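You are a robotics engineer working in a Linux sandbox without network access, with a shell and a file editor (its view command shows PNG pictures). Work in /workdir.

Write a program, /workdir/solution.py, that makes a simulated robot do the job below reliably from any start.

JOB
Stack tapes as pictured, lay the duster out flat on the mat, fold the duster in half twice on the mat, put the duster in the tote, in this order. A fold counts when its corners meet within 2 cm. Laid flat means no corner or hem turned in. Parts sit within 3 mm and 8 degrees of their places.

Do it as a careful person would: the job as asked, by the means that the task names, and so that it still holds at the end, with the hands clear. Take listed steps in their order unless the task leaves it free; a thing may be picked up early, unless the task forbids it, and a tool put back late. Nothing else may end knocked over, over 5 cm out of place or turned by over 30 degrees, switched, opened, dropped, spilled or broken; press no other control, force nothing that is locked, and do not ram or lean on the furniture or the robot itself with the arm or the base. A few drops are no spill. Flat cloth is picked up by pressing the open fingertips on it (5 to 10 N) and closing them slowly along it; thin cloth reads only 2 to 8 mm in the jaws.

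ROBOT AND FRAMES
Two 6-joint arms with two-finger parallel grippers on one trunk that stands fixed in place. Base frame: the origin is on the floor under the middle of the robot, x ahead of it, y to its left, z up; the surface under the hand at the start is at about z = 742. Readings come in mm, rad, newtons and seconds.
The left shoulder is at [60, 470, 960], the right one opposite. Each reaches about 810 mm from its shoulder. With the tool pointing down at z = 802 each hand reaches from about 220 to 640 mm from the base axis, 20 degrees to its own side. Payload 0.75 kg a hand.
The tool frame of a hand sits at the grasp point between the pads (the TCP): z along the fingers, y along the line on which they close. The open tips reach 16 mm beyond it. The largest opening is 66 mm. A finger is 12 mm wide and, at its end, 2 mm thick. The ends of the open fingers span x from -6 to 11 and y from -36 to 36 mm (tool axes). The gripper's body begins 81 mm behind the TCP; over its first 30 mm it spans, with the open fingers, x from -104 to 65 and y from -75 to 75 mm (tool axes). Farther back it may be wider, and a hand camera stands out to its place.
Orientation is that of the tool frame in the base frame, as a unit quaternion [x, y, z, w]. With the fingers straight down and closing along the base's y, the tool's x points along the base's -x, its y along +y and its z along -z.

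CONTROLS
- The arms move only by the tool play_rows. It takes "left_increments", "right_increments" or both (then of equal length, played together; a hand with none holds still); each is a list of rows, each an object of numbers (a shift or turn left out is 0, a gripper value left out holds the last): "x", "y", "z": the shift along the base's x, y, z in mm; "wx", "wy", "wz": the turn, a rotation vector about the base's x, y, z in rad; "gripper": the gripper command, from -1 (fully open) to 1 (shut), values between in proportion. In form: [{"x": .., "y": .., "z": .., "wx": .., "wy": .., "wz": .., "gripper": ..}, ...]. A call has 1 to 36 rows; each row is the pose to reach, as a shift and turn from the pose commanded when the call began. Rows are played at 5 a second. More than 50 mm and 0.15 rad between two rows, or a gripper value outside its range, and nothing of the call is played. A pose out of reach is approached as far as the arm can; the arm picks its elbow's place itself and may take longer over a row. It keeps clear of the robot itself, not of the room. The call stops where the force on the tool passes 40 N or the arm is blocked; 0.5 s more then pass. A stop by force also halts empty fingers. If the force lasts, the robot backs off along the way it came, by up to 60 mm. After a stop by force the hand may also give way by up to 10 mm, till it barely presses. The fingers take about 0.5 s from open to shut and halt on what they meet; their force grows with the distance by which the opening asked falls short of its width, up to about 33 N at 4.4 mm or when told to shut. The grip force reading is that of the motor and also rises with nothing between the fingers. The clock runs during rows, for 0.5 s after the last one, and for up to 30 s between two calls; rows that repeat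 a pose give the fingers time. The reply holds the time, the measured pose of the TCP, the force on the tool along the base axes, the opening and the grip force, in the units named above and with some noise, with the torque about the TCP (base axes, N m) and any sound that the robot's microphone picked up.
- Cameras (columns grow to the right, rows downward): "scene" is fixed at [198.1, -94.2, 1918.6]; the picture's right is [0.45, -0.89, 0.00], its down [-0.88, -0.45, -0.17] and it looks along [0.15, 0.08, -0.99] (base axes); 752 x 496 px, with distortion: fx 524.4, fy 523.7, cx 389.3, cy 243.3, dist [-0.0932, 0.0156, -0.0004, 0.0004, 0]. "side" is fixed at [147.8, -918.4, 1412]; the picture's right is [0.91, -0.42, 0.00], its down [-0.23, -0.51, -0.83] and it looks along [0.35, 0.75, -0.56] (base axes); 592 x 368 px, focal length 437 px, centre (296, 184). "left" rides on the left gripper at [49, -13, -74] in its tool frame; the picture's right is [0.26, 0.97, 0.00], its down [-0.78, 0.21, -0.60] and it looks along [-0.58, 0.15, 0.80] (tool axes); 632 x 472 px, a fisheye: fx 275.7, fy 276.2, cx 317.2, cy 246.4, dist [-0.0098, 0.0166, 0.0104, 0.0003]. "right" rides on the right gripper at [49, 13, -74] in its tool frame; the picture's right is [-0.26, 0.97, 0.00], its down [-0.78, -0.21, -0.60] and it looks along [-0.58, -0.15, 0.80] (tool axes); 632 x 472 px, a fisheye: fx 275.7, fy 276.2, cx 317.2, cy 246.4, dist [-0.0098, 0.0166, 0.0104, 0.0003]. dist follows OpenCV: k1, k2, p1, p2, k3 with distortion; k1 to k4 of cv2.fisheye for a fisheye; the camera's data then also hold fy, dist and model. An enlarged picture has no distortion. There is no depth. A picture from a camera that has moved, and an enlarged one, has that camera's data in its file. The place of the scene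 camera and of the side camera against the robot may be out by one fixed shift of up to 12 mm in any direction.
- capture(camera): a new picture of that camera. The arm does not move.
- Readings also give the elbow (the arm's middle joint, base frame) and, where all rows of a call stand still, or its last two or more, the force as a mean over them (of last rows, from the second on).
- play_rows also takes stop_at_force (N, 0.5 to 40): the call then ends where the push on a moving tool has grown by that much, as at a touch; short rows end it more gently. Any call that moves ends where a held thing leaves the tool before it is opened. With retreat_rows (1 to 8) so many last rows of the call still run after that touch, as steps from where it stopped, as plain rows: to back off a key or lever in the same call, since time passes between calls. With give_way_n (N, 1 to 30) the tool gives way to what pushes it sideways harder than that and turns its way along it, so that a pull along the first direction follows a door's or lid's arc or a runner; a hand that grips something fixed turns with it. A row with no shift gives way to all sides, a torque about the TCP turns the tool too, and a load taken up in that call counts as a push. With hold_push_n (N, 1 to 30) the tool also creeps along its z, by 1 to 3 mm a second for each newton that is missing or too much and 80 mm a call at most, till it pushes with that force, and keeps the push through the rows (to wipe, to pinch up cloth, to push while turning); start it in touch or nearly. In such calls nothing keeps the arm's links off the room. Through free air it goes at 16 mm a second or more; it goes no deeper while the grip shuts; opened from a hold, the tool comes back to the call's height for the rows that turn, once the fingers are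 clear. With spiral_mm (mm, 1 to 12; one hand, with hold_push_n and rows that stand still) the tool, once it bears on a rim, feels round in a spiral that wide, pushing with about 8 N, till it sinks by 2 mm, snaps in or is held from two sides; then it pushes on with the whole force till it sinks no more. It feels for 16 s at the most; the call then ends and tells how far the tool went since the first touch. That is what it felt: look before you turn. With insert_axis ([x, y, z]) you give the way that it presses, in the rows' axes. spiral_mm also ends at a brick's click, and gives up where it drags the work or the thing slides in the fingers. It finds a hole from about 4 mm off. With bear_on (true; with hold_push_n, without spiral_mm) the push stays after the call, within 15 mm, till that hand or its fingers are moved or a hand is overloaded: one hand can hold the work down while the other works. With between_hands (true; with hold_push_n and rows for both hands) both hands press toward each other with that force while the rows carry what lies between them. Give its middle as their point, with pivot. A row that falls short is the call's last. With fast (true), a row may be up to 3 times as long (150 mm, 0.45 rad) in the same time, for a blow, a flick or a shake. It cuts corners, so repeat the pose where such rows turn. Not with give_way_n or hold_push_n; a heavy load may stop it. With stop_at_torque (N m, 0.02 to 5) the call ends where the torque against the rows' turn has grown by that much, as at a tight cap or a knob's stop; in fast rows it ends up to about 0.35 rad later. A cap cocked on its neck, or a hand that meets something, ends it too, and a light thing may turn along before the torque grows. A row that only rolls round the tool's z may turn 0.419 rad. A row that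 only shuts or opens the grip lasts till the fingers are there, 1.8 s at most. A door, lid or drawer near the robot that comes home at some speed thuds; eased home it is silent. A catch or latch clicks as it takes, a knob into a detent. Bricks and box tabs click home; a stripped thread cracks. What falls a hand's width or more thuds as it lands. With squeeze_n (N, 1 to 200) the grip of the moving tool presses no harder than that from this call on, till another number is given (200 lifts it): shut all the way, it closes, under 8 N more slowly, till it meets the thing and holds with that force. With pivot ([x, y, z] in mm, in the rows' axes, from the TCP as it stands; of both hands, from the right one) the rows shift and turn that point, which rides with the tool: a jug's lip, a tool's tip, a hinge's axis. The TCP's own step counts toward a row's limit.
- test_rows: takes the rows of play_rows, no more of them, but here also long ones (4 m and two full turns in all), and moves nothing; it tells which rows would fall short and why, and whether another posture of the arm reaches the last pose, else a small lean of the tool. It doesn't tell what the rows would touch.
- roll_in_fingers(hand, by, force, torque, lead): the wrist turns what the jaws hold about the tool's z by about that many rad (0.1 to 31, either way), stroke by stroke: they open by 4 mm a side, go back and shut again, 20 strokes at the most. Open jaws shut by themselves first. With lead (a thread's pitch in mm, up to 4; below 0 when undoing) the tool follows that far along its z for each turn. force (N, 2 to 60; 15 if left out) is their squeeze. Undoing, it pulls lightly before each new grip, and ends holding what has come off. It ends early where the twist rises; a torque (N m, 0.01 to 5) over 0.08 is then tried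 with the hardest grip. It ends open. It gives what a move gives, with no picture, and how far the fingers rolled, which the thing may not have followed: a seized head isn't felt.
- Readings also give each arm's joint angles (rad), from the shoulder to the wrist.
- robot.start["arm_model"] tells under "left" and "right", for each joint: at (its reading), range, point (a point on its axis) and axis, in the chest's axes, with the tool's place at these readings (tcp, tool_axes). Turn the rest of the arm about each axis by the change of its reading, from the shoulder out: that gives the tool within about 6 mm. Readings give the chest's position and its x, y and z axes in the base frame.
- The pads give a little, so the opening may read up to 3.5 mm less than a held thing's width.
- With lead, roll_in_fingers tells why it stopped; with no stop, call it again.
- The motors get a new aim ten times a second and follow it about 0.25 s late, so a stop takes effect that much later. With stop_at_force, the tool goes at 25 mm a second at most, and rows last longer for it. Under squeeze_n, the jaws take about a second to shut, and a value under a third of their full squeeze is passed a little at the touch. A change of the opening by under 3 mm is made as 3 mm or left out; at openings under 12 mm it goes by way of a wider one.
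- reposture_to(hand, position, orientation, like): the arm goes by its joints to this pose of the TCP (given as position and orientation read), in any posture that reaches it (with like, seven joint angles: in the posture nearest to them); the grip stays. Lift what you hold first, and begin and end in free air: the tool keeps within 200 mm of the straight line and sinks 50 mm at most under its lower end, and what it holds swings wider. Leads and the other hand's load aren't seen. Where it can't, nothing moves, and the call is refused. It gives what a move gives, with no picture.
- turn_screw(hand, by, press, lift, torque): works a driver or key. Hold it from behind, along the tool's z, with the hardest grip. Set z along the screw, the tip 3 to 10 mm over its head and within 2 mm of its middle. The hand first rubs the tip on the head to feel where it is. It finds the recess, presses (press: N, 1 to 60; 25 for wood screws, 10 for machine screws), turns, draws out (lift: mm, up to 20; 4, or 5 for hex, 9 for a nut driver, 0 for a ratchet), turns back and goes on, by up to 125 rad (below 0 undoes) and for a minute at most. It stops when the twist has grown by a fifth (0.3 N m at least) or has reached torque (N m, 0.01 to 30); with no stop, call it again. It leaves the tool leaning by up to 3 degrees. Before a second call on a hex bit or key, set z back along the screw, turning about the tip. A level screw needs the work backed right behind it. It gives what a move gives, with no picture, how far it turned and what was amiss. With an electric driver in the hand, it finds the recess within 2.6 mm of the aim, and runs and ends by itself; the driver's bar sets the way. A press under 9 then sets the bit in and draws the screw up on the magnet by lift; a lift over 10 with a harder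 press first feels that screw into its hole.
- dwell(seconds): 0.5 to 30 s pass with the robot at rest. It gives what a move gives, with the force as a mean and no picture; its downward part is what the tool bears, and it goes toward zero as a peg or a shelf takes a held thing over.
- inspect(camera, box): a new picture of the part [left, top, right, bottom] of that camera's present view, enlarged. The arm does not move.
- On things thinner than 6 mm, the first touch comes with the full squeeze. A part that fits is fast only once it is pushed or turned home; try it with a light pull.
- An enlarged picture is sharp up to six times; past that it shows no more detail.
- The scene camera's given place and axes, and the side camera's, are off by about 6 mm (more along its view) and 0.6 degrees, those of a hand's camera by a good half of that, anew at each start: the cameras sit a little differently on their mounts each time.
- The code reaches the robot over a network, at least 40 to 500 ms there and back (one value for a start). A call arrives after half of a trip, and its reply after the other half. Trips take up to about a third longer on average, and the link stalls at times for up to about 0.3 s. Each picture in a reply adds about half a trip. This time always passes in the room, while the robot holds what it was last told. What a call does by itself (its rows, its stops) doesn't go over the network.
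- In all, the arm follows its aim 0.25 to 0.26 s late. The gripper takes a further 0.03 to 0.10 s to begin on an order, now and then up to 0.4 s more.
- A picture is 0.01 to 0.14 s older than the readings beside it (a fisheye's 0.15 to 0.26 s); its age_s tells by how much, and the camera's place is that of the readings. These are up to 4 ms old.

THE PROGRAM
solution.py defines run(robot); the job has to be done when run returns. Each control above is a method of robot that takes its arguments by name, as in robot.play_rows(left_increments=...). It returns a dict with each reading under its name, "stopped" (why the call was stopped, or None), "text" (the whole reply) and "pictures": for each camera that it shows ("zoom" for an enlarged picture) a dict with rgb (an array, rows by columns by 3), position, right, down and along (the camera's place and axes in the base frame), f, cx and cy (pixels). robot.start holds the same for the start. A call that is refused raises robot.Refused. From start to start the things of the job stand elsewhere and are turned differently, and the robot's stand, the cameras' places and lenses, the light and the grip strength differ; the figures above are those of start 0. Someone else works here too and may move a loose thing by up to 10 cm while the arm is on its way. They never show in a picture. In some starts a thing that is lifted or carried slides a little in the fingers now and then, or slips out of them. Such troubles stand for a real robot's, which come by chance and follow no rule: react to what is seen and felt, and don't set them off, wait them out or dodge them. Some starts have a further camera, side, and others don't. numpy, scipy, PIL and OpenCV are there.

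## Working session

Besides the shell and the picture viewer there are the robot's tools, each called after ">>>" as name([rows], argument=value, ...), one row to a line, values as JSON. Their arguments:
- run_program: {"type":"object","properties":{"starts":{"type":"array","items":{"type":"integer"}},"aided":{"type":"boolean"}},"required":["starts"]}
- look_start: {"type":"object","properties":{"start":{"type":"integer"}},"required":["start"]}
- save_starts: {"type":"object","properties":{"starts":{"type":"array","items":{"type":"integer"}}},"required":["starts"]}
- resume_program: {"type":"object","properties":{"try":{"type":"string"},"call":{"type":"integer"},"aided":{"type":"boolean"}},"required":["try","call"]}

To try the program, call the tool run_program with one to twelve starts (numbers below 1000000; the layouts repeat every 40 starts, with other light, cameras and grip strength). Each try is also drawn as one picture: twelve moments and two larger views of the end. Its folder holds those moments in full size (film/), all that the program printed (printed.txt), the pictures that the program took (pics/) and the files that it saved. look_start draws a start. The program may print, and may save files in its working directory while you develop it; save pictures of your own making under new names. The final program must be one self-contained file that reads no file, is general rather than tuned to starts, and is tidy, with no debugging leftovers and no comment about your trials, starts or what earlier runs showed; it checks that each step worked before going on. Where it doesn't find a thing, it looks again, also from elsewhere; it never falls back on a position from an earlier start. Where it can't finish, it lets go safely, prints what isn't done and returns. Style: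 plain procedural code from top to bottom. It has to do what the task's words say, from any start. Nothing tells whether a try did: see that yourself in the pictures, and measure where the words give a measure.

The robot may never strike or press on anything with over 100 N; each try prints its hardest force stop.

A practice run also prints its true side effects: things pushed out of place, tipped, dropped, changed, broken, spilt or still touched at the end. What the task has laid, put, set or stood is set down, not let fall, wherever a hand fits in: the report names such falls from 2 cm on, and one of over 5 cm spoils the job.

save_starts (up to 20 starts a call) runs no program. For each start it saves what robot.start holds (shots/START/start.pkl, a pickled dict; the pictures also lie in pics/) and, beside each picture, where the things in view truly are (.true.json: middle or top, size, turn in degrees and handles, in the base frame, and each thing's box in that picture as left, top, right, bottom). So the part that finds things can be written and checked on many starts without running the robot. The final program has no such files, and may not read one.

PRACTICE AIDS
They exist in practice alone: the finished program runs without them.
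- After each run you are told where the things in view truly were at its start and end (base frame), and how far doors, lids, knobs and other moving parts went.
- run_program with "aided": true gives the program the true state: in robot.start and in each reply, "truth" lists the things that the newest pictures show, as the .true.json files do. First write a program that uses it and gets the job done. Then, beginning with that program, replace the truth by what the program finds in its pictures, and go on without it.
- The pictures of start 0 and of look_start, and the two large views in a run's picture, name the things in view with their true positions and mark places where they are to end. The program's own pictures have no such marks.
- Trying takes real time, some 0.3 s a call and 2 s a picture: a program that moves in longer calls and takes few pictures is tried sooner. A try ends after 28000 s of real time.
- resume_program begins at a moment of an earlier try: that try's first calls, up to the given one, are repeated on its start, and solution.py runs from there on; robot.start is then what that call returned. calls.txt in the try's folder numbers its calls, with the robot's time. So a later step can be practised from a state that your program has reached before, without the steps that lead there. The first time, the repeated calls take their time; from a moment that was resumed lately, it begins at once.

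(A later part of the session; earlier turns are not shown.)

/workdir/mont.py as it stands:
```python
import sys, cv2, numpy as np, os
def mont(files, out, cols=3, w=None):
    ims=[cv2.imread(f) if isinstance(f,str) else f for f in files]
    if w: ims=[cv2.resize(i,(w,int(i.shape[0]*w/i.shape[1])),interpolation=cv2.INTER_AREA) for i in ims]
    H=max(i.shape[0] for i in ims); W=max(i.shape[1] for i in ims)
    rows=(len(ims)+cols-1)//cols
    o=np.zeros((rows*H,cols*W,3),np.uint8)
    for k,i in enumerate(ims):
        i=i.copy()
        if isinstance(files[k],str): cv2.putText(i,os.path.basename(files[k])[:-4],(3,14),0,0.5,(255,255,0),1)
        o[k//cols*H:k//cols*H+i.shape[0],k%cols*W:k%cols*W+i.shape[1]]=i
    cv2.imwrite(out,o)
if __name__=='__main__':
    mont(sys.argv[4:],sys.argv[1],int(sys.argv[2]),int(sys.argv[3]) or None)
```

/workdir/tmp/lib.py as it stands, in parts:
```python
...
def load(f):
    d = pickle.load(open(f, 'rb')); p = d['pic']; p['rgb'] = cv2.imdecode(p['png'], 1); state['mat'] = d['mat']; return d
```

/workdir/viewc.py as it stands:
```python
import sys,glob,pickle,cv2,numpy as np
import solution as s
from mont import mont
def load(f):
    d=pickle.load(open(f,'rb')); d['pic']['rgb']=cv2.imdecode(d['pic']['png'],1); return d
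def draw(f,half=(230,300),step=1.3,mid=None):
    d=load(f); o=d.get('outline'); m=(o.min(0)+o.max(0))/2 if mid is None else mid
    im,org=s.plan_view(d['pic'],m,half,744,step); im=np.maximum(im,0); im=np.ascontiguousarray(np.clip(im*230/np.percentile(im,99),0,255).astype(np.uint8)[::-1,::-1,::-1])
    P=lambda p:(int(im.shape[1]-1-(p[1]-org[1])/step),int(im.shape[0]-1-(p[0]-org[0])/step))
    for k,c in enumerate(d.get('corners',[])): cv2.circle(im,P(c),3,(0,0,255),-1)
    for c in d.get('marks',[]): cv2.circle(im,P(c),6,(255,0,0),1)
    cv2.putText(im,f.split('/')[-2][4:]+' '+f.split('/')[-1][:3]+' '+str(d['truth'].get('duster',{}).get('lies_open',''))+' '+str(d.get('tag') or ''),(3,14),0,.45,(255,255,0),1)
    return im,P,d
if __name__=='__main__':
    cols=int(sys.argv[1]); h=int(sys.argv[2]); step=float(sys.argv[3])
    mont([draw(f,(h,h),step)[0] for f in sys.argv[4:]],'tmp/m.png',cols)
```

```bash
cd /workdir; cat src/dev.py; echo ------; cat full.py; echo ------; cat exp.py; echo -----; cat t.sh seq.sh s.sh r.sh v.py
```

```text
# ---------------------------------------------------------------- DEV ONLY
import time, pickle, sys, traceback, os
np.set_printoptions(suppress=True, linewidth=200, precision=1)
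DEV = {'t0': time.time(), 'n': 0, 'truth': {}, 'log': None}
def note(*a):
    if DEV['log'] is None: DEV['log'] = open('notes.txt', 'w')
    print('[%d %.0fs %.0fr]' % (DEV['n'], state['reading'].get('time_s', 0), time.time() - DEV['t0']), *a, file=DEV['log'], flush=True)
class Spy:
    def __init__(s, r): s.r = r; s.start = r.start; s.Refused = r.Refused
    def __getattr__(s, n):
        f = getattr(s.r, n)
        def g(**k):
            DEV['n'] += 1
            r = f(**k)
            for t in r.get('truth') or []:
                DEV['truth'][t['name'] + ('_box' if t['name'] == 'tote' and 'centre' in t else '')] = t
            if r.get('stopped'): note('stopped:', r['stopped'])
            extra = [l for l in r['text'].split('\n') if not l.startswith(('left_', 'right_', 'chest', 'time_s', 'taken', 'stopped')) and 'times; it' not in l and 'joints allow' not in l and 'stops so far' not in l]
            if extra: note('said:', ' | '.join(extra))
            return r
        return g
def show(hand, tag=''):
    r = state['reading']; p, R = where(hand); a = aimed(hand)
    note(tag, hand, 'tip', tip(hand), 'lag', p - a[0], np.degrees(turn_between(a[1], R)), 'F', r.get(hand + '_mean force', r[hand + '_wrist_force']), 'w', grip_width(hand), 'gf', r[hand + '_grip_force'])
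def true_to_world(p):
    m = DEV['truth']['mat']; p = np.array(p, float)
    return at(on_mat(*(p[:2] - m['top'][:2])), p[2])
def true_corners():
    return np.array([true_to_world(p) for p in DEV['truth']['duster']['own_corners']])
def keep(name, obj):
    pickle.dump(obj, open(name + '.pkl', 'wb'))
def keep_pic(name, pic, **k):
    q = {a: b for a, b in pic.items() if a != 'rgb'}; q['png'] = cv2.imencode('.png', pic['rgb'])[1]
    keep('%03d_%s' % (DEV['n'], name), dict(pic=q, truth=dict(DEV['truth']), mat=state.get('mat'), **k))
def keep_state(name='state'):
    st = {k: v for k, v in state.items() if k not in ('robot', 'reading', 'views', 'fingers')}
    st['views'] = {h: [{a: b for a, b in p.items() if a != 'rgb'} for p in state['views'][h]] for h in HANDS}
    st['fingers'] = {h: ({a: b for a, b in p.items() if a != 'rgb'}, e) for h, (p, e) in state['fingers'].items()}
    keep('%03d_%s' % (DEV['n'], name), (st, DEV['truth'], DEV['n']))
def load_state(robot, path):
    st, tr, n = pickle.load(open(path, 'rb')); state['missed'] = []; state['cut'] = {}; state.update(st); state['robot'] = robot; state['reading'] = robot.start; DEV['truth'] = tr; DEV['n'] = n
def cal_report():
    note('mat', state['mat'][0], np.degrees(state['mat'][1]), 'true', DEV['truth'].get('mat', {}).get('top'), 'scene', state['scene_pose'][0] - given_pose(state['scene'])[0], np.degrees(turn_between(given_pose(state['scene'])[1], state['scene_pose'][1])))
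    for h in HANDS:
        e = state['errors'][h]
        ms = [edge_misfit(p, p['edge'], hand_camera_pose(p, e)) for p in state['views'][h]]
        p, ed = state['fingers'][h]
        note(h, np.degrees(e[:9]), e[9:15], np.degrees(e[15:]), [(len(m), round(float(np.median(abs(m))), 2)) for m in ms], 'fing %.2f' % np.median(abs(edge_misfit(p, ed, mounted(camera_in_tool(p), e)))))


def guarded(f):
    def g(robot):
        try: f(Spy(robot))
        except Exception as e:
            note(traceback.format_exc()); print('EXC', repr(e), traceback.extract_tb(e.__traceback__)[-1][1:3])
    return g
def log_cloth(pic, outline):
    if 'duster' in DEV['truth']:
        keep_pic('cloth', pic, outline=outline, corners=true_corners(), tag=DEV.get('tag'))
        note('cloth open %.2f' % openness(outline), DEV['truth']['duster']['lies_open'], np.c_[from_mat(true_corners()), true_corners()[:, 2]].round().astype(int).tolist())
    else:
        keep_pic('cloth', pic, outline=outline, tag=DEV.get('tag')); note('cloth open %.2f' % openness(outline))
    keep_state()
def log_pinch(hand, grip):
    note('pinch', hand, from_mat(grip[0]), 'off', tip(hand) - at(grip[0], MAT_Z), 'lean %.2f' % norm(tilt_of(where(hand)[1])), 'w', grip_width(hand))
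def snap(hand, tag, box=(200, 70, 460, 270)):
    keep_pic('p_' + tag, dict(state['robot'].inspect(camera=hand, box=list(box))['pictures']['zoom']))
def named_corners(o):
    c = fit_box(o); m = from_mat(c) - from_mat(c).mean(0)
    return {k: c[np.argmax(m @ v)] for k, v in dict(nl=(-1, 1), nr=(-1, -1), fl=(1, 1), fr=(1, -1)).items()}
def probe(poses):
    args = {}
    for h, pose in poses.items():
        pose = as_read(h, pose); place, rot = state['aim'][h]
        args[h + '_increments'] = [dict(zip(("x", "y", "z", "wx", "wy", "wz"), np.r_[pose[0] - place, turn_between(rot, pose[1])].tolist()))]
    return state['robot'].r.test_rows(**args)['text'][:230].replace('\n', ' | ')
def short_end(o):
    c = fit_box(o); sides = [(c[k], c[k - 1]) for k in range(4) if norm(c[k] - c[k - 1]) < 230]
    a, b = min(sides, key=lambda s: s[0][0] + s[1][0])
    return dict(left=a, right=b) if a[1] > b[1] else dict(left=b, right=a)
def variant():
    p = '/workdir/tmp/variant'; k = int(open(p).read()); open(p, 'w').write(str(k + 1)); return k
def tc(tag=''):
    look('scene'); c = true_corners()
    note(tag, np.c_[from_mat(c), c[:, 2]].round().astype(int).tolist(), 'spread %.0f' % norm(c[:, None] - c[None]).max())
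def zoom_corners(tag):
    c = true_corners()
    done = []
    for p in c:
        if all(norm(p - q) > 60 for q in done):
            done.append(p); keep_pic('p_' + tag, look_closely(at(p, MAT_Z), 55), corners=c)
def pairs():
    c = true_corners(); m = np.c_[from_mat(c), c[:, 2]]
    k = min(([(0, 1), (3, 2)], [(0, 3), (1, 2)]), key=lambda ps: sum(norm(c[a] - c[b]) for a, b in ps))
    note('PAIRS', [((m[a] - m[b]).round().tolist(), round(float(norm(c[a] - c[b])))) for a, b in k], c[:, 2].tolist())
def f1_report(tag):
    look('scene'); c = true_corners(); m = np.c_[c[:, :2] @ fold_axes().T, c[:, 2] - 743]
    top = DEV['top']; bot = [i for i in range(4) if i not in top]
    L2, L3 = sorted(top, key=lambda i: -m[i, 0]); L1, L4 = sorted(bot, key=lambda i: -m[i, 0]); DEV['L'] = [L1, L2, L3, L4]
    note('REP', tag, '2-1', (m[L2] - m[L1])[:2].round(), 'z', m[[L1, L2], 2].round(), '3-4', (m[L3] - m[L4])[:2].round(), 'z', m[[L4, L3], 2].round(), 'pairs %.0f %.0f' % (norm(m[L2] - m[L1]), norm(m[L3] - m[L4])))
def f2_report(tag):
    look('scene'); c = true_corners(); m = np.c_[c[:, :2] @ fold_axes(c).T, c[:, 2] - 743][DEV['L']]
    note('REP', tag, ' '.join('(%3.0f %3.0f %2.0f)' % (*(p - m[0])[:2], p[2]) for p in m[1:]), 'z1 %.0f' % m[0, 2], 'all %.0f' % norm(m[:, None] - m[None]).max(), 'at', from_mat(c[DEV['L'][0]]).round())
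def mark_top():
    look('scene'); DEV['top'] = list(np.argsort(-true_corners()[:, 2])[:2])
def fold_axes(c=None):
    s = SIDE[open_hand()]; a = heading(s * FOLD_SKEW)
    if c is not None and from_mat(c)[:, 1].mean() < -200: a = heading(state['tote'][1])
    return np.array([a, s * across(a)])
def held_report(tag):
    look('scene'); c = true_corners()[DEV['L']]; h = open_hand(); way = heading(held_hem()[1]); ax = np.array([way, SIDE[h] * across(way)])
    note('REP', tag, 'from tip', [np.r_[ax @ (p - tip(h))[:2], p[2] - tip(h)[2]].round().astype(int).tolist() for p in c], 'span %.0f' % norm(tip('left') - tip('right')), [grip_width(h) for h in HANDS])
------
@guarded
def run(robot):
    DEV['rng'] = rng = np.random.default_rng(int(abs(robot.start['left_position'][0]) * 10)); DEV['patpics'] = False
    begin(robot); calibrate(); cal_report()
    for level in range(4): stack_tape(level)
    DEV['steps'] = 26
    while time.time() - DEV['t0'] < 1900:
        o = lay_flat(); note_weave(o); tc('FLAT')
        below = fold_once(o)
        if not below: continue
        yaw = hem_yaw(below); state['rotations'] = {h: hem_rotation(h, yaw) for h in HANDS}
        o, misses = line_up(below, {h: yaw + SIDE[h] * 0.75 * np.pi for h in HANDS}, 'near', MAT_Z + 5)
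        ok = is_folded(o, DUSTER_SIDE); note('F1 ok', ok); tc('F1'); pairs()
        if not ok: continue
        DEV['sweep'], DEV['roll'] = int(rng.choice([44, 52])), float(rng.choice([0.08, 0.15])); note('SWEEP', DEV['sweep'], DEV['roll'])
        below = fold_again(o)
        if below is False: continue
        state['rotations'] = {'left': tool(-np.pi / 2)}
        o, misses = line_up({'left': below}, {'left': state['mat'][1] + np.pi / 4}, 'far', MAT_Z + 9)
        ok = is_folded(o, DUSTER_SIDE / 2); note('F2 ok', ok); tc('F2')
        if not ok: continue
        see_tote(); note('tote', put_in_tote(o)); o = see_duster()[1]; is_folded(o, DUSTER_SIDE / 2); top_corner(o, np.pi / 4, 'far', MAT_Z + 11); tc('END')
        if time.time() - DEV['t0'] < 1900: take_from_tote(o)
------
def labels(run, tag):
    import re, ast
    DEV['top'] = None
@guarded
def run(robot):
    V = [dict(inset2=10, aside=0), dict(inset2=28, aside=0), dict(inset2=42, aside=10), dict(inset2=28, aside=24), dict(inset2=20, aside=10, sweep=36), dict(inset2=28, aside=10, sweep=64)][variant()]; DEV.update(V)
    load_state(robot, '/workdir/runs/079_start3/319_state.pkl'); note('VARI', V); DEV['top'] = [0, 1]
    o = see_duster()[1]; f1_report('F1')
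    below = fold_again(o)
    o = see_duster()[1]; f2_report('F2'); top_corner(o, SIDE[open_hand()] * (FOLD_SKEW + np.pi / 4), 'far', MAT_Z + 9)
-----
#!/bin/bash
# t.sh N : notes and pictures of the newest N fold trials
cd /workdir; date; ds=$(ls -d runs/* | tail -n $1)
for d in $ds; do echo $d; grep -E "${G:-VARI|hold|GIVE|stopped: .*(force|block)|said|REP|miss|Error|RELAND|draw |behind|folded|corner (l|r)}" $d/notes.txt | sed -e 's/^\[\([0-9]*\)[^]]*\]/\1/; s/array(//g; s/ at \[\[.*//' | cut -c1-${CUT:-150}; done
python3 v.py ${2:-6} ${3:-260} $(for d in $ds; do (ls $d/*.pkl | grep -E "${P:-p_held|p_low|p_a|p_b.p|p_top|p_drawn}"; ls $d/*cloth.pkl | sed -n ${C:-2,3}p) | sort; done)
#!/bin/bash
# seq.sh RUN : one line a start
for d in runs/$1_*; do echo -n "${d#runs/???_start}: "; grep -E "cloth open|ACTION|tail|taut|GIVE|stopped|FLAT|F1|F2|END|PAIRS" $d/notes.txt | sed -E -e 's/^\[([0-9]*)[^]]*\] /\1|/; s/([0-9]*)\|cloth open 0?([0-9.]*).*/\2@\1/; s/^[0-9]*\|//; s/ACTION //; s/taut ([0-9]*) away (.).*/S\1\2/; s/tail /t/; s/GIVE UP.*/GU/; s/stopped: stopped in row [0-9]* \((.)[a-z ]*\): (the held|.{12}).*/<\1 \2>/; s/PAIRS \[\(\[[^]]*\], ([0-9]*)\), \(\[[^]]*\], ([0-9]*).*/P\1,\2/; s/(FLAT|F1|F2|END) \[\[.*spread /\1:/; s/(F.) ok (.).*/\1\2/' | tr '\n' ' '; echo; done
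#!/bin/bash
# s.sh N COLS SIZE PATTERN : notes and pictures of the newest N runs
cd /workdir; date; ds=$(ls -d runs/* | tail -n $1)
for d in $ds; do echo $d; grep -E "${G:-VARI|hold|lifted| low|spread|corner|GIVE|stopped|behind|said|swept|PAIRS|Error}" $d/notes.txt | sed -e 's/^\[\([0-9]*\)[^]]*\]/\1/; s/ lag.*F \[/ F [/' | cut -c1-${CUT:-170}; done
python3 v.py $2 $3 $(for d in $ds; do ls $d/*.pkl | grep -E "$4" | head -n $2; done)
#!/bin/bash
# r.sh COLS SIZE [SKIP]: notes and pictures of the newest run
cd /workdir; d=$(ls -d runs/* | tail -n 1); echo $d
grep -v -e '  got' ${NOBED:+-e ' bed '} $d/notes.txt | cut -c1-${CUT:-190}; python3 v.py $1 $2 $(ls $d/*_{p_*,cloth}.pkl 2>/dev/null | sort | tail -n +${3:-1})
import sys,glob,cv2,numpy as np
from viewc import load,draw
from mont import mont
# v.py COLS SIZE files : cloth plan views and raw pictures in one montage
size=int(sys.argv[2]); ims=[]
for f in sys.argv[3:]:
    if f.endswith('_cloth.pkl'): im=draw(f,(215,215),430/size)[0]
    elif f.endswith('.png'): im=cv2.imread(f)
    else:
        d=load(f); im=d['pic']['rgb'][:,:,::-1].astype(np.float32); im=np.ascontiguousarray(np.clip(im*235/np.percentile(im,99.5),0,255).astype(np.uint8))
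        cv2.putText(im,f.split('/')[-2][:3]+' '+f.split('/')[-1][:-4],(3,24),0,.8,(255,255,0),2)
    k=size/max(im.shape[:2]); ims.append(cv2.resize(im,None,fx=k,fy=k,interpolation=cv2.INTER_AREA))
mont(ims,'tmp/m.png',int(sys.argv[1]))
```

```bash
cd /workdir; grep -n -E "blocked" runs/067_start12/notes.txt | head; awk -F'[][ ]' '$2>=425 && $2<=470' runs/067_start12/notes.txt | cut -c1-260 | head -60; sed -n 430,460p runs/067_start12/calls.txt | cut -c1-200
```

```text
260:[461 1027s 1089r] stopped: stopped in row 21 (left hand): the arm was blocked; the commanded pose is now the measured one
[437 976s 1016r] patted right landed [ 4.1 -0.8] miss [-2.6  3.9] z 4.7 4.7 4.6
[441 982s 1024r] cloth open 0.94 0.93 [[-154, -136, 744], [121, -115, 743], [151, 168, 743], [-149, 158, 743]]
[441 982s 1024r] flat? open 0.936 sides [316.8 306.7 307.  304.4] gaps [13.6  1.2 30.5  0.6] stray 21.0 at [[-154.0, 180.0], [-150.0, -137.0], [157.0, -141.0], [150.0, 166.0]]
[441 982s 1024r] flat? open 0.936 sides [316.8 306.7 307.  304.4] gaps [13.6  1.2 30.5  0.6] stray 21.0 at [[-154.0, 180.0], [-150.0, -137.0], [157.0, -141.0], [150.0, 166.0]]
[441 982s 1024r] hem merit 2.14 of 2.14 length 234 like 0.79
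[441 982s 1024r] ACTION hem
[441 982s 1024r] take {'left': ([121.0, 160.0], -92, 0.48), 'right': ([-113.0, 169.0], -69, 0.44)} None
[445 994s 1030r] near [-0.6 -1.4  5.1] left tip [600.8  84.7 747.1] lag [-0.7 -1.5  4.1] [ 0.1 -0.1 -0.1] F [-10.2, 7.3, 9.6] w 35.6 gf 0.0
[445 994s 1030r] near [-0.2  1.2  5.1] right tip [367.8  98.3 747.1] lag [-0.2  1.2  4.1] [ 0.  -0.1  0.2] F [-4.3, -7.6, 10.3] w 36.7 gf 1.9
[448 999s 1037r] bed {'left': ([3.4, -3.1, -1.6], 748.22, 747.15), 'right': ([3.3, -2.8, -1.3], 747.91, 746.95)}
[451 1002s 1046r] stopped: stopped in row 5 (right hand): the held thing left the tool; the commanded pose is now the measured one
[452 1007s 1049r] pinched left tip [600.6  78.4 747.6] lag [-0.4  0.4  0.5] [-0.   0.2  0.2] F [0.24, -0.26, 0.32] w 12.0 gf 0.1
[452 1007s 1049r] pinched right tip [374.8  96.5 750.1] lag [1.  0.2 2.8] [ 0.3 -0.2 -0.1] F [-1.74, -3.95, 1.51] w 11.8 gf 2.6
[454 1011s 1054r] lifted left tip [599.4  80.1 778.1] lag [0. 0. 0.] [0. 0. 0.] F [10.1, -7.5, -4.7] w 2.0 gf 26.3
[454 1011s 1054r] lifted right tip [372.4  91.6 774.8] lag [0. 0. 0.] [-0.  0. -0.] F [0.4, 1.0, -4.3] w 2.2 gf 26.0
[455 1017s 1064r]   span 221 199.2 pull 0.2 0.3 2.0 2.2
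[456 1018s 1066r]   span 230 210.1 pull -0.2 -0.2 2.0 2.2
[457 1020s 1068r]   span 239 219.6 pull 0.2 0.3 2.0 2.2
[458 1021s 1070r]   span 248 222.0 pull 0.5 0.2 2.0 2.2
[459 1023s 1072r] taut 224 away False swing 1.62 pull 1.4 2.1
[461 1027s 1089r] stopped: stopped in row 21 (left hand): the arm was blocked; the commanded pose is now the measured one
[462 1033s 1091r] said: left hand out of reach, approached as far as the arm can: row 1 (row 1: joint 3 at its end (1 is at the shoulder); short by 12.0 mm and 0.017 rad)
[462 1034s 1091r] down [-27.1  82. ] left tip [453.    9.4 902.2] lag [0. 0. 0.] [0. 0. 0.] F [-2.5, 3.0, -0.9] w 2.0 gf 25.9
[462 1034s 1091r] down [-111.3  -92.1] right tip [ 367.7 -164.2  805.2] lag [0. 0. 0.] [0. 0. 0.] F [3.6, 2.4, 2.3] w 2.0 gf 26.4
[464 1036s 1094r] said: left hand out of reach, approached as far as the arm can: row 1 (row 1: joint 3 at its end (1 is at the shoulder); short by 7.0 mm and 0.035 rad)
[466 1042s 1097r] said: left hand out of reach, approached as far as the arm can: row 1 (row 1: joint 3 at its end (1 is at the shoulder); short by 3.0 mm and 0.105 rad)
[468 1043s 1099r] cloth open 0.63 0.74 [[125, -150, 748], [134, 126, 743], [-51, 137, 743], [-116, -116, 743]]
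[468 1043s 1099r] flat? open 0.625 sides [275.7 223.9 282.7 220.1] gaps [10.6  2.7 18.6  5.2] stray 53.6 at [[-138.0, -123.0], [137.0, -135.0], [182.0, 84.0], [-100.0, 94.0]]
[468 1043s 1099r] flat? open 0.625 sides [275.7 223.9 282.7 220.1] gaps [10.6  2.7 18.6  5.2] stray 53.6 at [[-138.0, -123.0], [137.0, -135.0], [182.0, 84.0], [-100.0, 94.0]]
[468 1043s 1100r] hem merit 1.60 of 1.73 length 223 like 0.68
[468 1043s 1100r] ACTION hem
[468 1043s 1100r] take {'left': ([145.0, 94.0], -138, 0.72), 'right': ([127.0, -120.0], 163, 0.2)} None
[469 1043s 1101r] said: left hand out of reach, approached as far as the arm can: row 1 (row 1: joint 3 at its end (1 is at the shoulder); short by 3.0 mm and 0.052 rad)
[469 1046s 1101r] GIVE UP {'left': 36.1, 'right': 36.1}
430 966.4 s play_rows
431 967.9 s play_rows
432 969.2 s play_rows
433 970.6 s play_rows
434 971.9 s play_rows
435 973.3 s play_rows
436 974.7 s play_rows
437 976.0 s play_rows
438 977.9 s play_rows
439 981.9 s play_rows
440 982.4 s capture
441 983.1 s inspect
442 989.3 s play_rows
443 990.8 s play_rows
444 992.1 s play_rows
445 993.7 s play_rows
446 996.0 s play_rows
447 997.6 s play_rows
448 999.3 s play_rows
449 1000.8 s play_rows
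450 1002.3 s play_rows
451 1005.2 s play_rows
452 1007.4 s play_rows
453 1008.7 s play_rows
454 1010.7 s play_rows
455 1016.7 s play_rows
456 1018.2 s play_rows
457 1019.8 s play_rows
458 1021.4 s play_rows
459 1023.0 s play_rows
460 1027.1 s play_rows
```

```bash
cd /workdir; ./seq.sh 067; nproc; free -g
```

```text
0: .25@163 open .49@180 t370 S331T .50@210 hem <l the held> GU .50@228 hem <l the held> S226F .68@258 hem S240F .91@285 hem S253T .99@310 1.00@322 FLAT:448 .47@357 P4,10 .47@375 F1T F1:308 P10,17 <l the held> .26@433 .26@451 F2T F2:25 <r the held> .24@484 END:22 GU .18@505 open <l the held> .39@523 t298 S285T .45@550 open .29@567 t307 .38@572 t351 S302T .69@601 hem S191F .86@626 hem S184F .89@651 hem S177F .89@675 hem S215F .81@699 open .49@717 t400 S377T .57@745 hem S215F .88@771 hem S236T .94@794 hem <r the held> S220T .94@821 .92@838 open <l the held> <l the held> GU .92@855 open .40@871 t373 S371T .57@897 hem S237F .89@923 open .47@938 t389 S328T .53@964 open .39@982 t380 S338T .44@1010 hem <l the held> S200F .60@1037 open .27@1053 t361 S361T .40@1080 hem S211F .83@1107 hem S177F .86@1132 hem S226T .96@1160 .95@1172 hem <l the held> <r the held> S244T .96@1202 .97@1216 .97@1230     o = lay_flat(); note_weave(o); tc('FLAT') 
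1: .26@170 open .36@187 t377 .45@192 t386 S405T .52@221 hem <l the held> GU .51@245 hem S227F .66@273 open .28@288 t336 <r the held> S389T .49@325 hem S212F .94@352 .94@369 hem GU .91@377 hem <r the held> S248T .97@405 .99@418 FLAT:437 .49@454 F1T F1:305 P15,19 <l the held> .25@511 F2T F2:185 <r the held> .23@544 END:186 GU .15@565 open .37@582 t331 S318T .42@609 open .42@626 t366 S354T .60@654 hem <r the held> S252F .85@686 hem S180F .70@712 open .50@729 t414 S374T .64@758 hem S248F .97@784 .96@801 .97@818 .97@835 .96@852 FLAT:450 .48@888 P14,15 .48@908 P12,17 .48@928 P13,17 F1T F1:299 P13,17 .26@985 F2T F2:30 .23@1017 END:21 
10: <r the held> <r the held> .20@202 open GU .21@219 open .32@236 t281 .34@241 open <l the held> .54@259 t405 S375T .63@288 hem <r the held> S211F .97@317 .97@334 .97@351 .97@365 .97@379 .98@396 .99@410 FLAT:441 .49@447 P5,24 .49@467 P5,26 F1T F1:308 P5,26 .24@523 .25@541 F2T F2:22 <r the held> .24@573 END:26 GU .24@591 open <r the held> .24@611 open .26@629 t255 .27@634 open .42@652 t315 S315T .69@680 hem S253F .95@707 .95@724 .95@741 hem S251T .99@766 .98@783 .98@800 1.00@815 1.00@832 FLAT:442 .47@869 P8,15 .50@889 F1T F1:311 P3,18 .26@945 .25@963 F2T F2:12 <r the held> <r the held> .24@996 END:25 
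12: .27@176 open .52@191 t358 <r the held> S383T .57@222 hem <l the held> <l the held> GU .56@241 hem S207F .87@267 hem <r the held> <r the held> <r the held> GU .88@290 hem <r the held> GU .91@312 hem <r the held> S230F .97@339 .97@353 open .57@369 t384 S334T .77@396 hem <r the held> S244F .94@424 .94@441 hem <r the held> S224F <l the arm was > .63@468 hem GU .63@474 open GU .63@480 open GU .62@486 open GU .61@492 open GU .61@498 open GU .60@504 hem GU .60@510 open GU .61@516 open GU .61@522 open GU .60@528 open GU .60@534 open GU .60@540 open GU .59@546 open GU .59@552 open GU     o = lay_flat(); note_weave(o); tc('FLAT') 
17: .24@213 open .42@230 t360 .46@235 t346 S348T .36@263 open .41@279 t403 .41@284 t405 S348T .36@309 hem <l the held> S166F .58@337 hem S211F .57@365 hem S174F .68@392 open .34@408 t390 .49@413 t397 <r the held> GU .37@432 t382 .51@437 open .38@452 t364 .44@457 t386 S377T .43@483 open <l the held> .37@499 t389 .35@504 t407 S369T .55@529 hem S242F .62@557 open .48@572 t392 S368T .55@600 hem S181F .80@625 open .47@640 t348 S324T .75@665 hem S236F .87@690 hem S246F .89@717 hem S221F .87@744 open .39@760 t392 S354T .53@788 hem <r the held> S206F .91@814 hem <l the held> S256F .85@842 hem S246F .87@866 hem S252F .95@891 FLAT:439 .48@939 P34,27 .48@946 P34,27 .48@952 P34,27 F1T F1:299 P34,27 <r the held> .24@1009 F2F F2:73 
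2: .22@166 open <l the held> .57@182 t380 S352T .55@208 hem <r the held> S250F .98@237 .99@254 .99@268 FLAT:447 .48@304 F1T F1:310 P11,20 <r the held> <l the held> .24@360 F2F F2:55 .24@364 open .41@381 t340 <r the held> S289T .49@409 hem S232T .49@435 hem S230F .44@461 hem S185F .44@486 open .41@501 t402 <r the held> S318T .76@528 hem S200F .94@552 .94@569 .94@586 .95@603 .93@620 hem S214T .98@644 .98@661 .98@678 .98@690 .97@703 hem S179F .82@727 open .43@744 t409 S362T .57@771 hem S250F .95@796 hem S209F .94@822 hem S214F .87@850 open .38@866 t401 S321T .44@896 open .36@912 t409 S386T .44@940 hem S211F .88@967 hem <r the held> S209F .93@994 hem S233F .95@1023     o = lay_flat(); note_weave(o); tc('FLAT') 
3: .24@182 open .42@199 t357 S362T .59@226 hem <l the held> <l the held> S237F 1.01@254 1.01@271 FLAT:445 .50@307 P17,13 .50@327 P9,8 .50@347 P10,8 F1T F1:314 P10,8 <l the held> <l the held> .26@405 .26@422 .26@440 F2T F2:18 .24@472 END:18 GU .18@493 open .33@511 t293 .39@516 t403 <r the held> S395T .62@546 hem S171F .79@572 hem S196F .97@596 .99@613 .99@627 .99@641 .99@655 FLAT:439 .48@693 P17,15 .48@713 F1T F1:314 P18,15 .25@769 .26@785 F2T F2:23 <r the held> <r the held> .25@817 END:31 
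4: .26@164 open .32@179 t352 S289T .63@207 hem <l the held> GU .61@229 hem S238F .88@257 hem <r the held> GU .89@278 hem S171T .89@301 hem S178F .88@325 open .45@341 t368 <r the held> S395T GU .22@370 open <l the held> .32@388 t280 .33@393 open .37@408 t403 S392T .53@436 hem <l the held> S248F .82@467 hem S211T .96@493 .96@510 .98@526 .99@539 .98@553 .97@570 .95@585 .95@599 hem S210F .97@625 .96@642 hem S235F .86@667 hem S209T .95@690 .96@707 .96@724 .97@741     o = lay_flat(); note_weave(o); tc('FLAT') 
5: <l the held> .25@177 open <l the held> .43@195 t364 S315T .56@220 hem S247F .98@246 .99@263 hem S253F .97@289 .97@306 .95@323 .96@338 hem S245F .98@364 .99@381 .99@397 FLAT:443 .48@433 F1T F1:311 P9,6 .25@488 F2T F2:29 .22@520 END:31 <r the held> GU .20@542 open .41@560 t341 .40@565 t342 S282T .56@591 hem S251F .99@617 FLAT:447 .48@653 F1T F1:314 P8,18 <l the held> <l the held> .25@709 F2T F2:20 <r the held> <r the held> .23@742 END:36 GU .19@763 open .37@781 t243 .38@786 open .34@803 t284 .36@808 open <l the held> .46@826 t316 .44@831 t314 S275T .47@856 hem S231F .96@882 .97@899 .96@916 .96@933 .94@948 hem <r the held> GU .92@972 hem S232F .93@998 hem S247F .98@1023 .97@1040 hem S182F .71@1065 open GU .71@1083 hem <r the held> S244F .95@1108 .96@1123 .97@1140 .97@1157 .96@1169 .96@1186 .96@1203 .96@1216 hem S209F .82@1244 open .38@1262 t404 S332T .55@1289 hem <r the held> S243F .97@1317     o = lay_flat(); note_weave(o); tc('FLAT') 
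6: .26@205 open .41@222 t362 S344T .67@249 hem S251F .96@275 .96@287 .97@304 hem S256F .99@331 1.00@348 FLAT:446 .48@384 P15,18 .48@404 F1T F1:316 P13,16 <l the held> <r the force on> <r the force on> .26@462 .27@480 .27@498 F2F F2:30 .27@502 open <l the held> .33@521 t302 S268T .38@548 hem S214F .82@576 hem S214F .90@599 hem S198T .97@623 .99@640 .99@652 .99@669 .99@686 FLAT:436 .48@722 F1T F1:293 P13,7 .25@777 F2T F2:30 .24@809 END:46 GU .24@827 open <r the held> .34@847 open .37@864 t351 .34@869 t346 S350T .40@897 hem S226F .64@925 hem <l the held> S246F .94@950 .94@965 .94@980 .94@997 .94@1011 .91@1028 hem <r the held> S217F .90@1055 hem S244T .95@1081 .97@1097 .96@1114 .99@1131 1.00@1148 FLAT:440 .49@1183 P9,13 .48@1201 F1T F1:304 P12,17 <l the held> <l the held> .26@1257 .26@1275 .26@1293 F2T F2:29 <r the held> .24@1323 END:26 
7: .26@163 open .48@180 t361 S368T .58@209 hem <r the held> S212F .99@237 1.00@250 FLAT:448 .48@286 P20,16 .49@306 F1T F1:299 P11,13 <l the held> .25@362 .26@379 F2T F2:26 <r the held> <r the held> .26@411 END:26 GU .20@433 open .34@449 t334 S349T .55@480 hem <r the held> S246F .95@508 hem S252F .97@534 .97@551 .97@568 hem S253F .98@594 hem S263F .98@620 hem <r the held> S259F .97@646 .97@663 .97@677 .97@694 .98@709 FLAT:448 <l the held> .49@746 P16,6 .47@766 F1T F1:303 P11,10 <r the held> <l the held> .26@822 .25@840 F2T F2:20 <r the held> .25@871 END:28 
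9: .26@165 open .45@182 t375 S225T .46@209 hem S248T .48@236 hem <l the held> S229T .96@264 .97@281 .97@298 FLAT:435 <r the held> GU .95@329 hem S243F .97@354 .98@371 .97@385 hem S247T .99@409 FLAT:441 .48@444 F1T F1:313 P8,12 <r the held> .25@500 .25@518 F2T F2:30 .25@551 END:32 GU .19@572 open .16@589 t165 .22@594 open .36@609 t387 S354T .36@635 open .36@650 t406 .34@655 t399 S334T .43@683 hem S239F .95@710 .93@727 hem <r the held> S242T .97@754 .98@771 .98@788 .99@805 .95@822 hem <r the held> S249F .96@849 .97@866 .97@880 hem S235F .83@905 open .61@920 t379 S322T .73@949 hem S224F .92@974 hem S242T .95@999 .94@1016 .94@1028 .94@1042 hem <r the held> S247F .94@1069 .95@1086 .95@1103 .95@1117 .95@1131     o = lay_flat(); note_weave(o); tc('FLAT') 
2
               total        used        free      shared  buff/cache   available
Mem:               3           0           3           0           0           3
Swap:              0           0           0
```

```bash
cd /workdir; sed -n 255,330p runs/067_start12/notes.txt | cut -c1-250 | grep -v flat; ls runs/067_start12 | head -80
```

```text
[455 1017s 1064r]   span 221 199.2 pull 0.2 0.3 2.0 2.2
[456 1018s 1066r]   span 230 210.1 pull -0.2 -0.2 2.0 2.2
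[457 1020s 1068r]   span 239 219.6 pull 0.2 0.3 2.0 2.2
[458 1021s 1070r]   span 248 222.0 pull 0.5 0.2 2.0 2.2
[459 1023s 1072r] taut 224 away False swing 1.62 pull 1.4 2.1
[461 1027s 1089r] stopped: stopped in row 21 (left hand): the arm was blocked; the commanded pose is now the measured one
[462 1033s 1091r] said: left hand out of reach, approached as far as the arm can: row 1 (row 1: joint 3 at its end (1 is at the shoulder); short by 12.0 mm and 0.017 rad)
[462 1034s 1091r] down [-27.1  82. ] left tip [453.    9.4 902.2] lag [0. 0. 0.] [0. 0. 0.] F [-2.5, 3.0, -0.9] w 2.0 gf 25.9
[462 1034s 1091r] down [-111.3  -92.1] right tip [ 367.7 -164.2  805.2] lag [0. 0. 0.] [0. 0. 0.] F [3.6, 2.4, 2.3] w 2.0 gf 26.4
[464 1036s 1094r] said: left hand out of reach, approached as far as the arm can: row 1 (row 1: joint 3 at its end (1 is at the shoulder); short by 7.0 mm and 0.035 rad)
[466 1042s 1097r] said: left hand out of reach, approached as far as the arm can: row 1 (row 1: joint 3 at its end (1 is at the shoulder); short by 3.0 mm and 0.105 rad)
[468 1043s 1099r] cloth open 0.63 0.74 [[125, -150, 748], [134, 126, 743], [-51, 137, 743], [-116, -116, 743]]
[468 1043s 1100r] hem merit 1.60 of 1.73 length 223 like 0.68
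[468 1043s 1100r] ACTION hem
[468 1043s 1100r] take {'left': ([145.0, 94.0], -138, 0.72), 'right': ([127.0, -120.0], 163, 0.2)} None
[469 1043s 1101r] said: left hand out of reach, approached as far as the arm can: row 1 (row 1: joint 3 at its end (1 is at the shoulder); short by 3.0 mm and 0.052 rad)
[469 1046s 1101r] GIVE UP {'left': 36.1, 'right': 36.1}
[471 1049s 1102r] said: left hand out of reach, approached as far as the arm can: row 1 (row 1: joint 3 at its end (1 is at the shoulder); short by 7.0 mm and 0.035 rad)
[472 1050s 1103r] said: left hand out of reach, approached as far as the arm can: row 1 (row 1: joint 3 at its end (1 is at the shoulder); short by 2.0 mm and 0.105 rad)
[474 1052s 1105r] cloth open 0.63 0.74 [[125, -150, 748], [134, 126, 743], [-51, 137, 743], [-116, -116, 743]]
[474 1052s 1105r] ACTION open
[474 1052s 1105r] choose left merit 1.09 of 1.09
[474 1052s 1105r] take {'left': ([-68.0, 139.0], -100, 0.0)} None
[475 1052s 1106r] said: left hand out of reach, approached as far as the arm can: row 1 (row 1: joint 3 at its end (1 is at the shoulder); short by 4.0 mm and 0.052 rad)
[475 1055s 1106r] GIVE UP {'left': 36.1}
[477 1057s 1108r] said: left hand out of reach, approached as far as the arm can: row 1 (row 1: joint 3 at its end (1 is at the shoulder); short by 10.0 mm and 0.035 rad)
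[478 1058s 1109r] said: left hand out of reach, approached as far as the arm can: row 1 (row 1: joint 3 at its end (1 is at the shoulder); short by 3.0 mm and 0.105 rad)
[480 1060s 1111r] cloth open 0.63 0.74 [[125, -150, 748], [134, 126, 743], [-51, 137, 743], [-116, -116, 743]]
[480 1060s 1112r] no hem (np.float64(1.548973321194228), 325, np.int64(520))
[480 1060s 1112r] ACTION open
[480 1060s 1112r] choose left merit 1.01 of 1.01
[480 1060s 1112r] take {'left': ([-108.0, -109.0], 28, 0.72)} None
[481 1060s 1113r] said: left hand out of reach, approached as far as the arm can: row 1 (row 1: joint 3 at its end (1 is at the shoulder); short by 5.0 mm and 0.052 rad)
[481 1063s 1113r] GIVE UP {'left': 36.1}
[483 1065s 1114r] said: left hand out of reach, approached as far as the arm can: row 1 (row 1: joint 3 at its end (1 is at the shoulder); short by 9.0 mm and 0.035 rad)
[484 1066s 1115r] said: left hand out of reach, approached as far as the arm can: row 1 (row 1: joint 3 at its end (1 is at the shoulder); short by 2.0 mm and 0.105 rad)
[486 1068s 1117r] cloth open 0.62 0.74 [[125, -150, 748], [134, 126, 743], [-51, 137, 743], [-116, -116, 743]]
[486 1068s 1117r] no hem (np.float64(1.4280861769552144), 325, np.int64(505))
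[486 1068s 1117r] ACTION open
[486 1068s 1117r] choose left merit 0.86 of 0.86
[486 1068s 1117r] take {'left': ([-121.0, -85.0], 6, 0.6)} None
[487 1068s 1118r] said: left hand out of reach, approached as far as the arm can: row 1 (row 1: joint 3 at its end (1 is at the shoulder); short by 3.0 mm and 0.052 rad)
[487 1071s 1118r] GIVE UP {'left': 36.1}
[489 1073s 1120r] said: left hand out of reach, approached as far as the arm can: row 1 (row 1: joint 3 at its end (1 is at the shoulder); short by 14.0 mm and 0.052 rad)
[490 1074s 1120r] said: left hand out of reach, approached as far as the arm can: row 1 (row 1: joint 3 at its end (1 is at the shoulder); short by 2.0 mm and 0.052 rad)
[492 1076s 1123r] cloth open 0.61 0.74 [[125, -150, 748], [134, 126, 743], [-51, 137, 743], [-116, -116, 743]]
[492 1076s 1123r] no hem (np.float64(1.4264898604352845), 325, np.int64(505))
[492 1076s 1123r] ACTION open
[492 1076s 1123r] choose left merit 0.81 of 0.81
[492 1076s 1123r] take {'left': ([-88.0, 112.0], -34, 0.0)} None
[493 1076s 1124r] said: left hand out of reach, approached as far as the arm can: row 3 (row 3: joint 3 at its end (1 is at the shoulder); short by 5.0 mm and 0.122 rad)
[493 1079s 1124r] GIVE UP {'left': 35.8}
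[495 1081s 1125r] said: left hand out of reach, approached as far as the arm can: row 1 (row 1: joint 3 at its end (1 is at the shoulder); short by 9.0 mm and 0.035 rad)
[496 1082s 1126r] said: left hand out of reach, approached as far as the arm can: row 1 (row 1: joint 3 at its end (1 is at the shoulder); short by 3.0 mm and 0.122 rad)
[498 1083s 1128r] cloth open 0.61 0.74 [[125, -150, 748], [134, 126, 743], [-51, 137, 743], [-116, -116, 743]]
[498 1083s 1128r] no hem (np.float64(1.4116473279963078), 330, np.int64(500))
[498 1083s 1128r] ACTION open
[498 1083s 1128r] choose left merit 0.76 of 0.82
[498 1083s 1128r] take {'left': ([-118.0, -53.0], -13, 0.56)} None
[499 1083s 1130r] said: left hand out of reach, approached as far as the arm can: row 2 (row 2: joint 3 at its end (1 is at the shoulder); short by 3.0 mm and 0.052 rad)
[499 1087s 1130r] GIVE UP {'left': 36.1}
[501 1089s 1131r] said: left hand out of reach, approached as far as the arm can: row 1 (row 1: joint 3 at its end (1 is at the shoulder); short by 16.0 mm and 0.07 rad)
[502 1090s 1132r] said: left hand out of reach, approached as far as the arm can: row 1 (row 1: joint 3 at its end (1 is at the shoulder); short by 2.0 mm and 0.052 rad)
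[504 1092s 1134r] cloth open 0.60 0.74 [[125, -150, 748], [134, 126, 743], [-51, 137, 743], [-116, -116, 743]]
053_peg.pkl
085_peg.pkl
118_peg.pkl
164_peg.pkl
176_cloth.pkl
176_state.pkl
191_cloth.pkl
191_state.pkl
222_cloth.pkl
222_state.pkl
241_cloth.pkl
241_state.pkl
267_cloth.pkl
267_state.pkl
290_cloth.pkl
290_state.pkl
312_cloth.pkl
312_state.pkl
339_cloth.pkl
339_state.pkl
353_cloth.pkl
353_state.pkl
369_cloth.pkl
369_state.pkl
396_cloth.pkl
396_state.pkl
424_cloth.pkl
424_state.pkl
441_cloth.pkl
441_state.pkl
468_cloth.pkl
468_state.pkl
474_cloth.pkl
474_state.pkl
480_cloth.pkl
480_state.pkl
486_cloth.pkl
486_state.pkl
492_cloth.pkl
492_state.pkl
498_cloth.pkl
498_state.pkl
504_cloth.pkl
504_state.pkl
510_cloth.pkl
510_state.pkl
516_cloth.pkl
516_state.pkl
522_cloth.pkl
522_state.pkl
528_cloth.pkl
528_state.pkl
534_cloth.pkl
534_state.pkl
540_cloth.pkl
540_state.pkl
546_cloth.pkl
546_state.pkl
552_cloth.pkl
552_state.pkl
calls.txt
film
film.png
notes.txt
pics
printed.txt
solution.py
```

```bash
cd /workdir; python3 -c "
import pickle,numpy as np
np.set_printoptions(suppress=True,precision=3,linewidth=200)
import glob
s=pickle.load(open(sorted(glob.glob('shots/*/start.pkl'))[0],'rb'))
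print(s['arm_model']['left'])
st,tr,n=pickle.load(open('runs/067_start12/468_state.pkl','rb'))
print(st['aim'], st['shoulder'], st['mat'])
"; cat runs/067_start12/printed.txt | head; ls runs/067_start12/film
```

```text
{'at': [0.48956, 0.20019, 0.0, 1.39295, -0.00122, 1.56364, 0.4873], 'range': [[-3.05433, 3.05433], [-1.81514, 1.22173], [0.0, 0.0], [0.03491, 3.10669], [-3.05433, 3.05433], [-1.8326, 2.19911], [-3.05433, 3.05433]], 'point': [[60.0, 470.0, -48.0], [60.0, 470.0, 0.0], [60.0, 470.0, 0.0], [164.2, 414.5, 282.2], [340.6, 320.5, 277.7], [428.9, 273.5, 275.4], [427.5, 274.3, 170.7]], 'axis': [[0.0, 0.0, -1.0], [0.4702, 0.8826, 0.0], [0.0, 0.0, 0.0], [0.4702, 0.8826, 0.0], [-0.8823, 0.4701, 0.0224], [0.4702, 0.8825, 0.0013], [0.0129, -0.0083, 0.9999]], 'slides': [False, False, False, False, False, False, False], 'tcp': [426.4, 275.1, 75.7], 'tool_axes': [[-0.9999, 0.0014, 0.0121], [0.0015, 1.0, 0.0083], [-0.0121, 0.0083, -0.9999]]}
{'left': (array([444.7,  22.5, 930.2]), array([[ 0.013, -1.   , -0.016],
       [-0.997, -0.012, -0.082],
       [ 0.082,  0.017, -0.996]])), 'right': (array([ 295.999, -571.769, 1004.123]), array([[-0.999,  0.001,  0.034],
       [ 0.003,  0.999,  0.045],
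       [-0.034,  0.045, -0.998]]))} {'left': array([ 60. , 469.9, 959.7]), 'right': array([  60. , -470.1,  959.7])} (array([479.522, -72.811]), np.float64(-0.006338709352887159))
EXC Unfinished('the duster could not be laid flat') (1602, 'lay_flat')
00_0s.png
01_89s.png
02_184s.png
03_323s.png
04_439s.png
05_645s.png
06_882s.png
07_1036s.png
08_1068s.png
09_1100s.png
10_1134s.png
11_1171s.png
```

View /workdir/runs/067_start12/film.png

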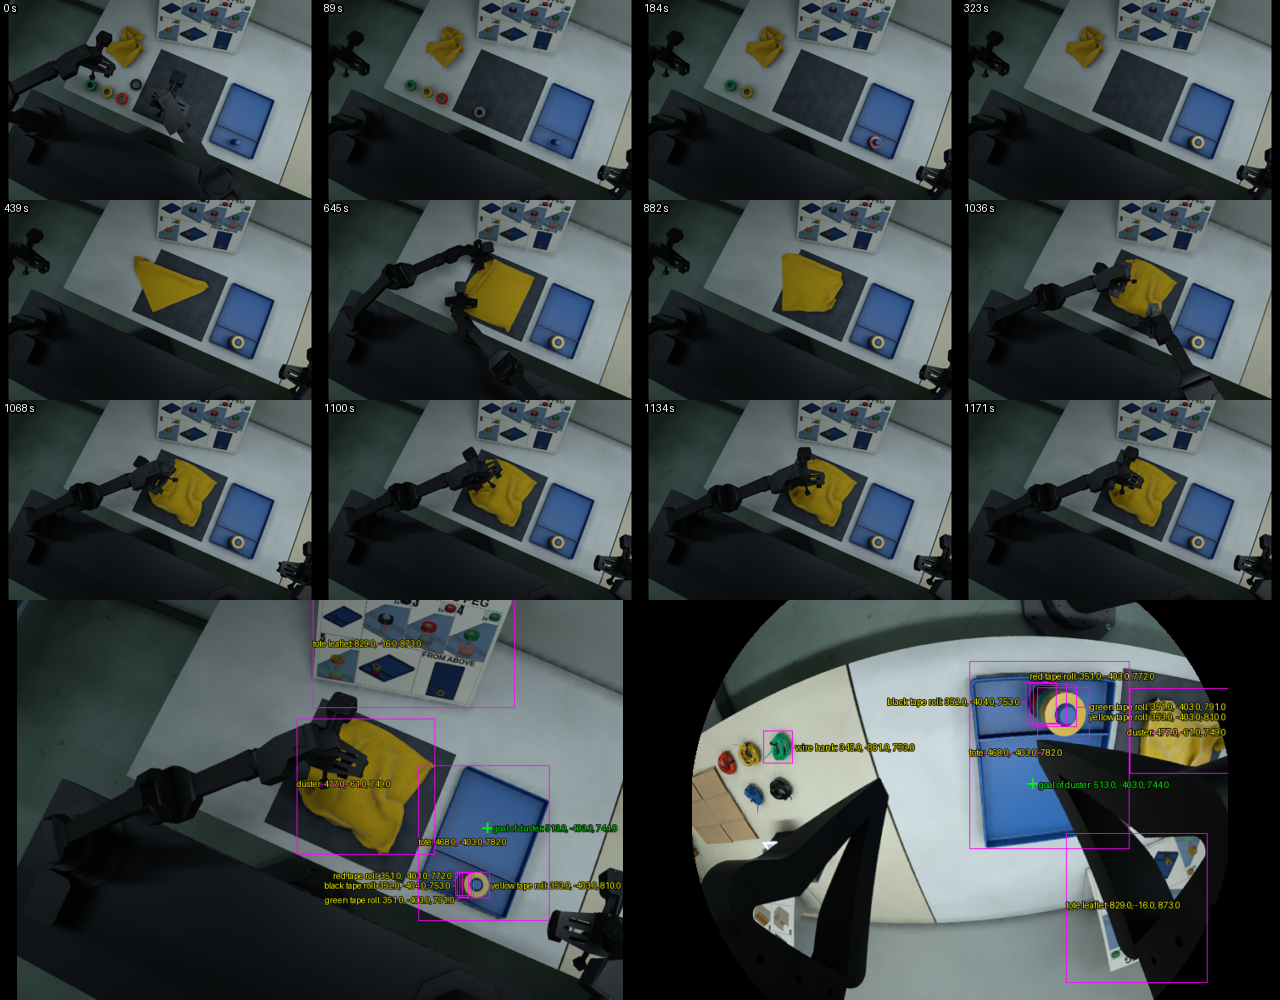

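```bash
cd /workdir; python3 v.py 8 200 $(for n in 257 301 325 467 493 599 625 667 690 741; do echo runs/067_start4/${n}_cloth.pkl; done) $(for n in 625 690 717 744 814 842 866 891; do echo runs/067_start17/${n}_cloth.pkl; done) $(for n in 267 339 353 424 441; do echo runs/067_start12/${n}_cloth.pkl; done) $(for n in 285 310; do echo runs/067_start0/${n}_cloth.pkl; done) $(for n in 352 369 405; do echo runs/067_start1/${n}_cloth.pkl; done) $(for n in 246 289 338 364; do echo runs/067_start5/${n}_cloth.pkl; done)
```

```text
(no output)
```

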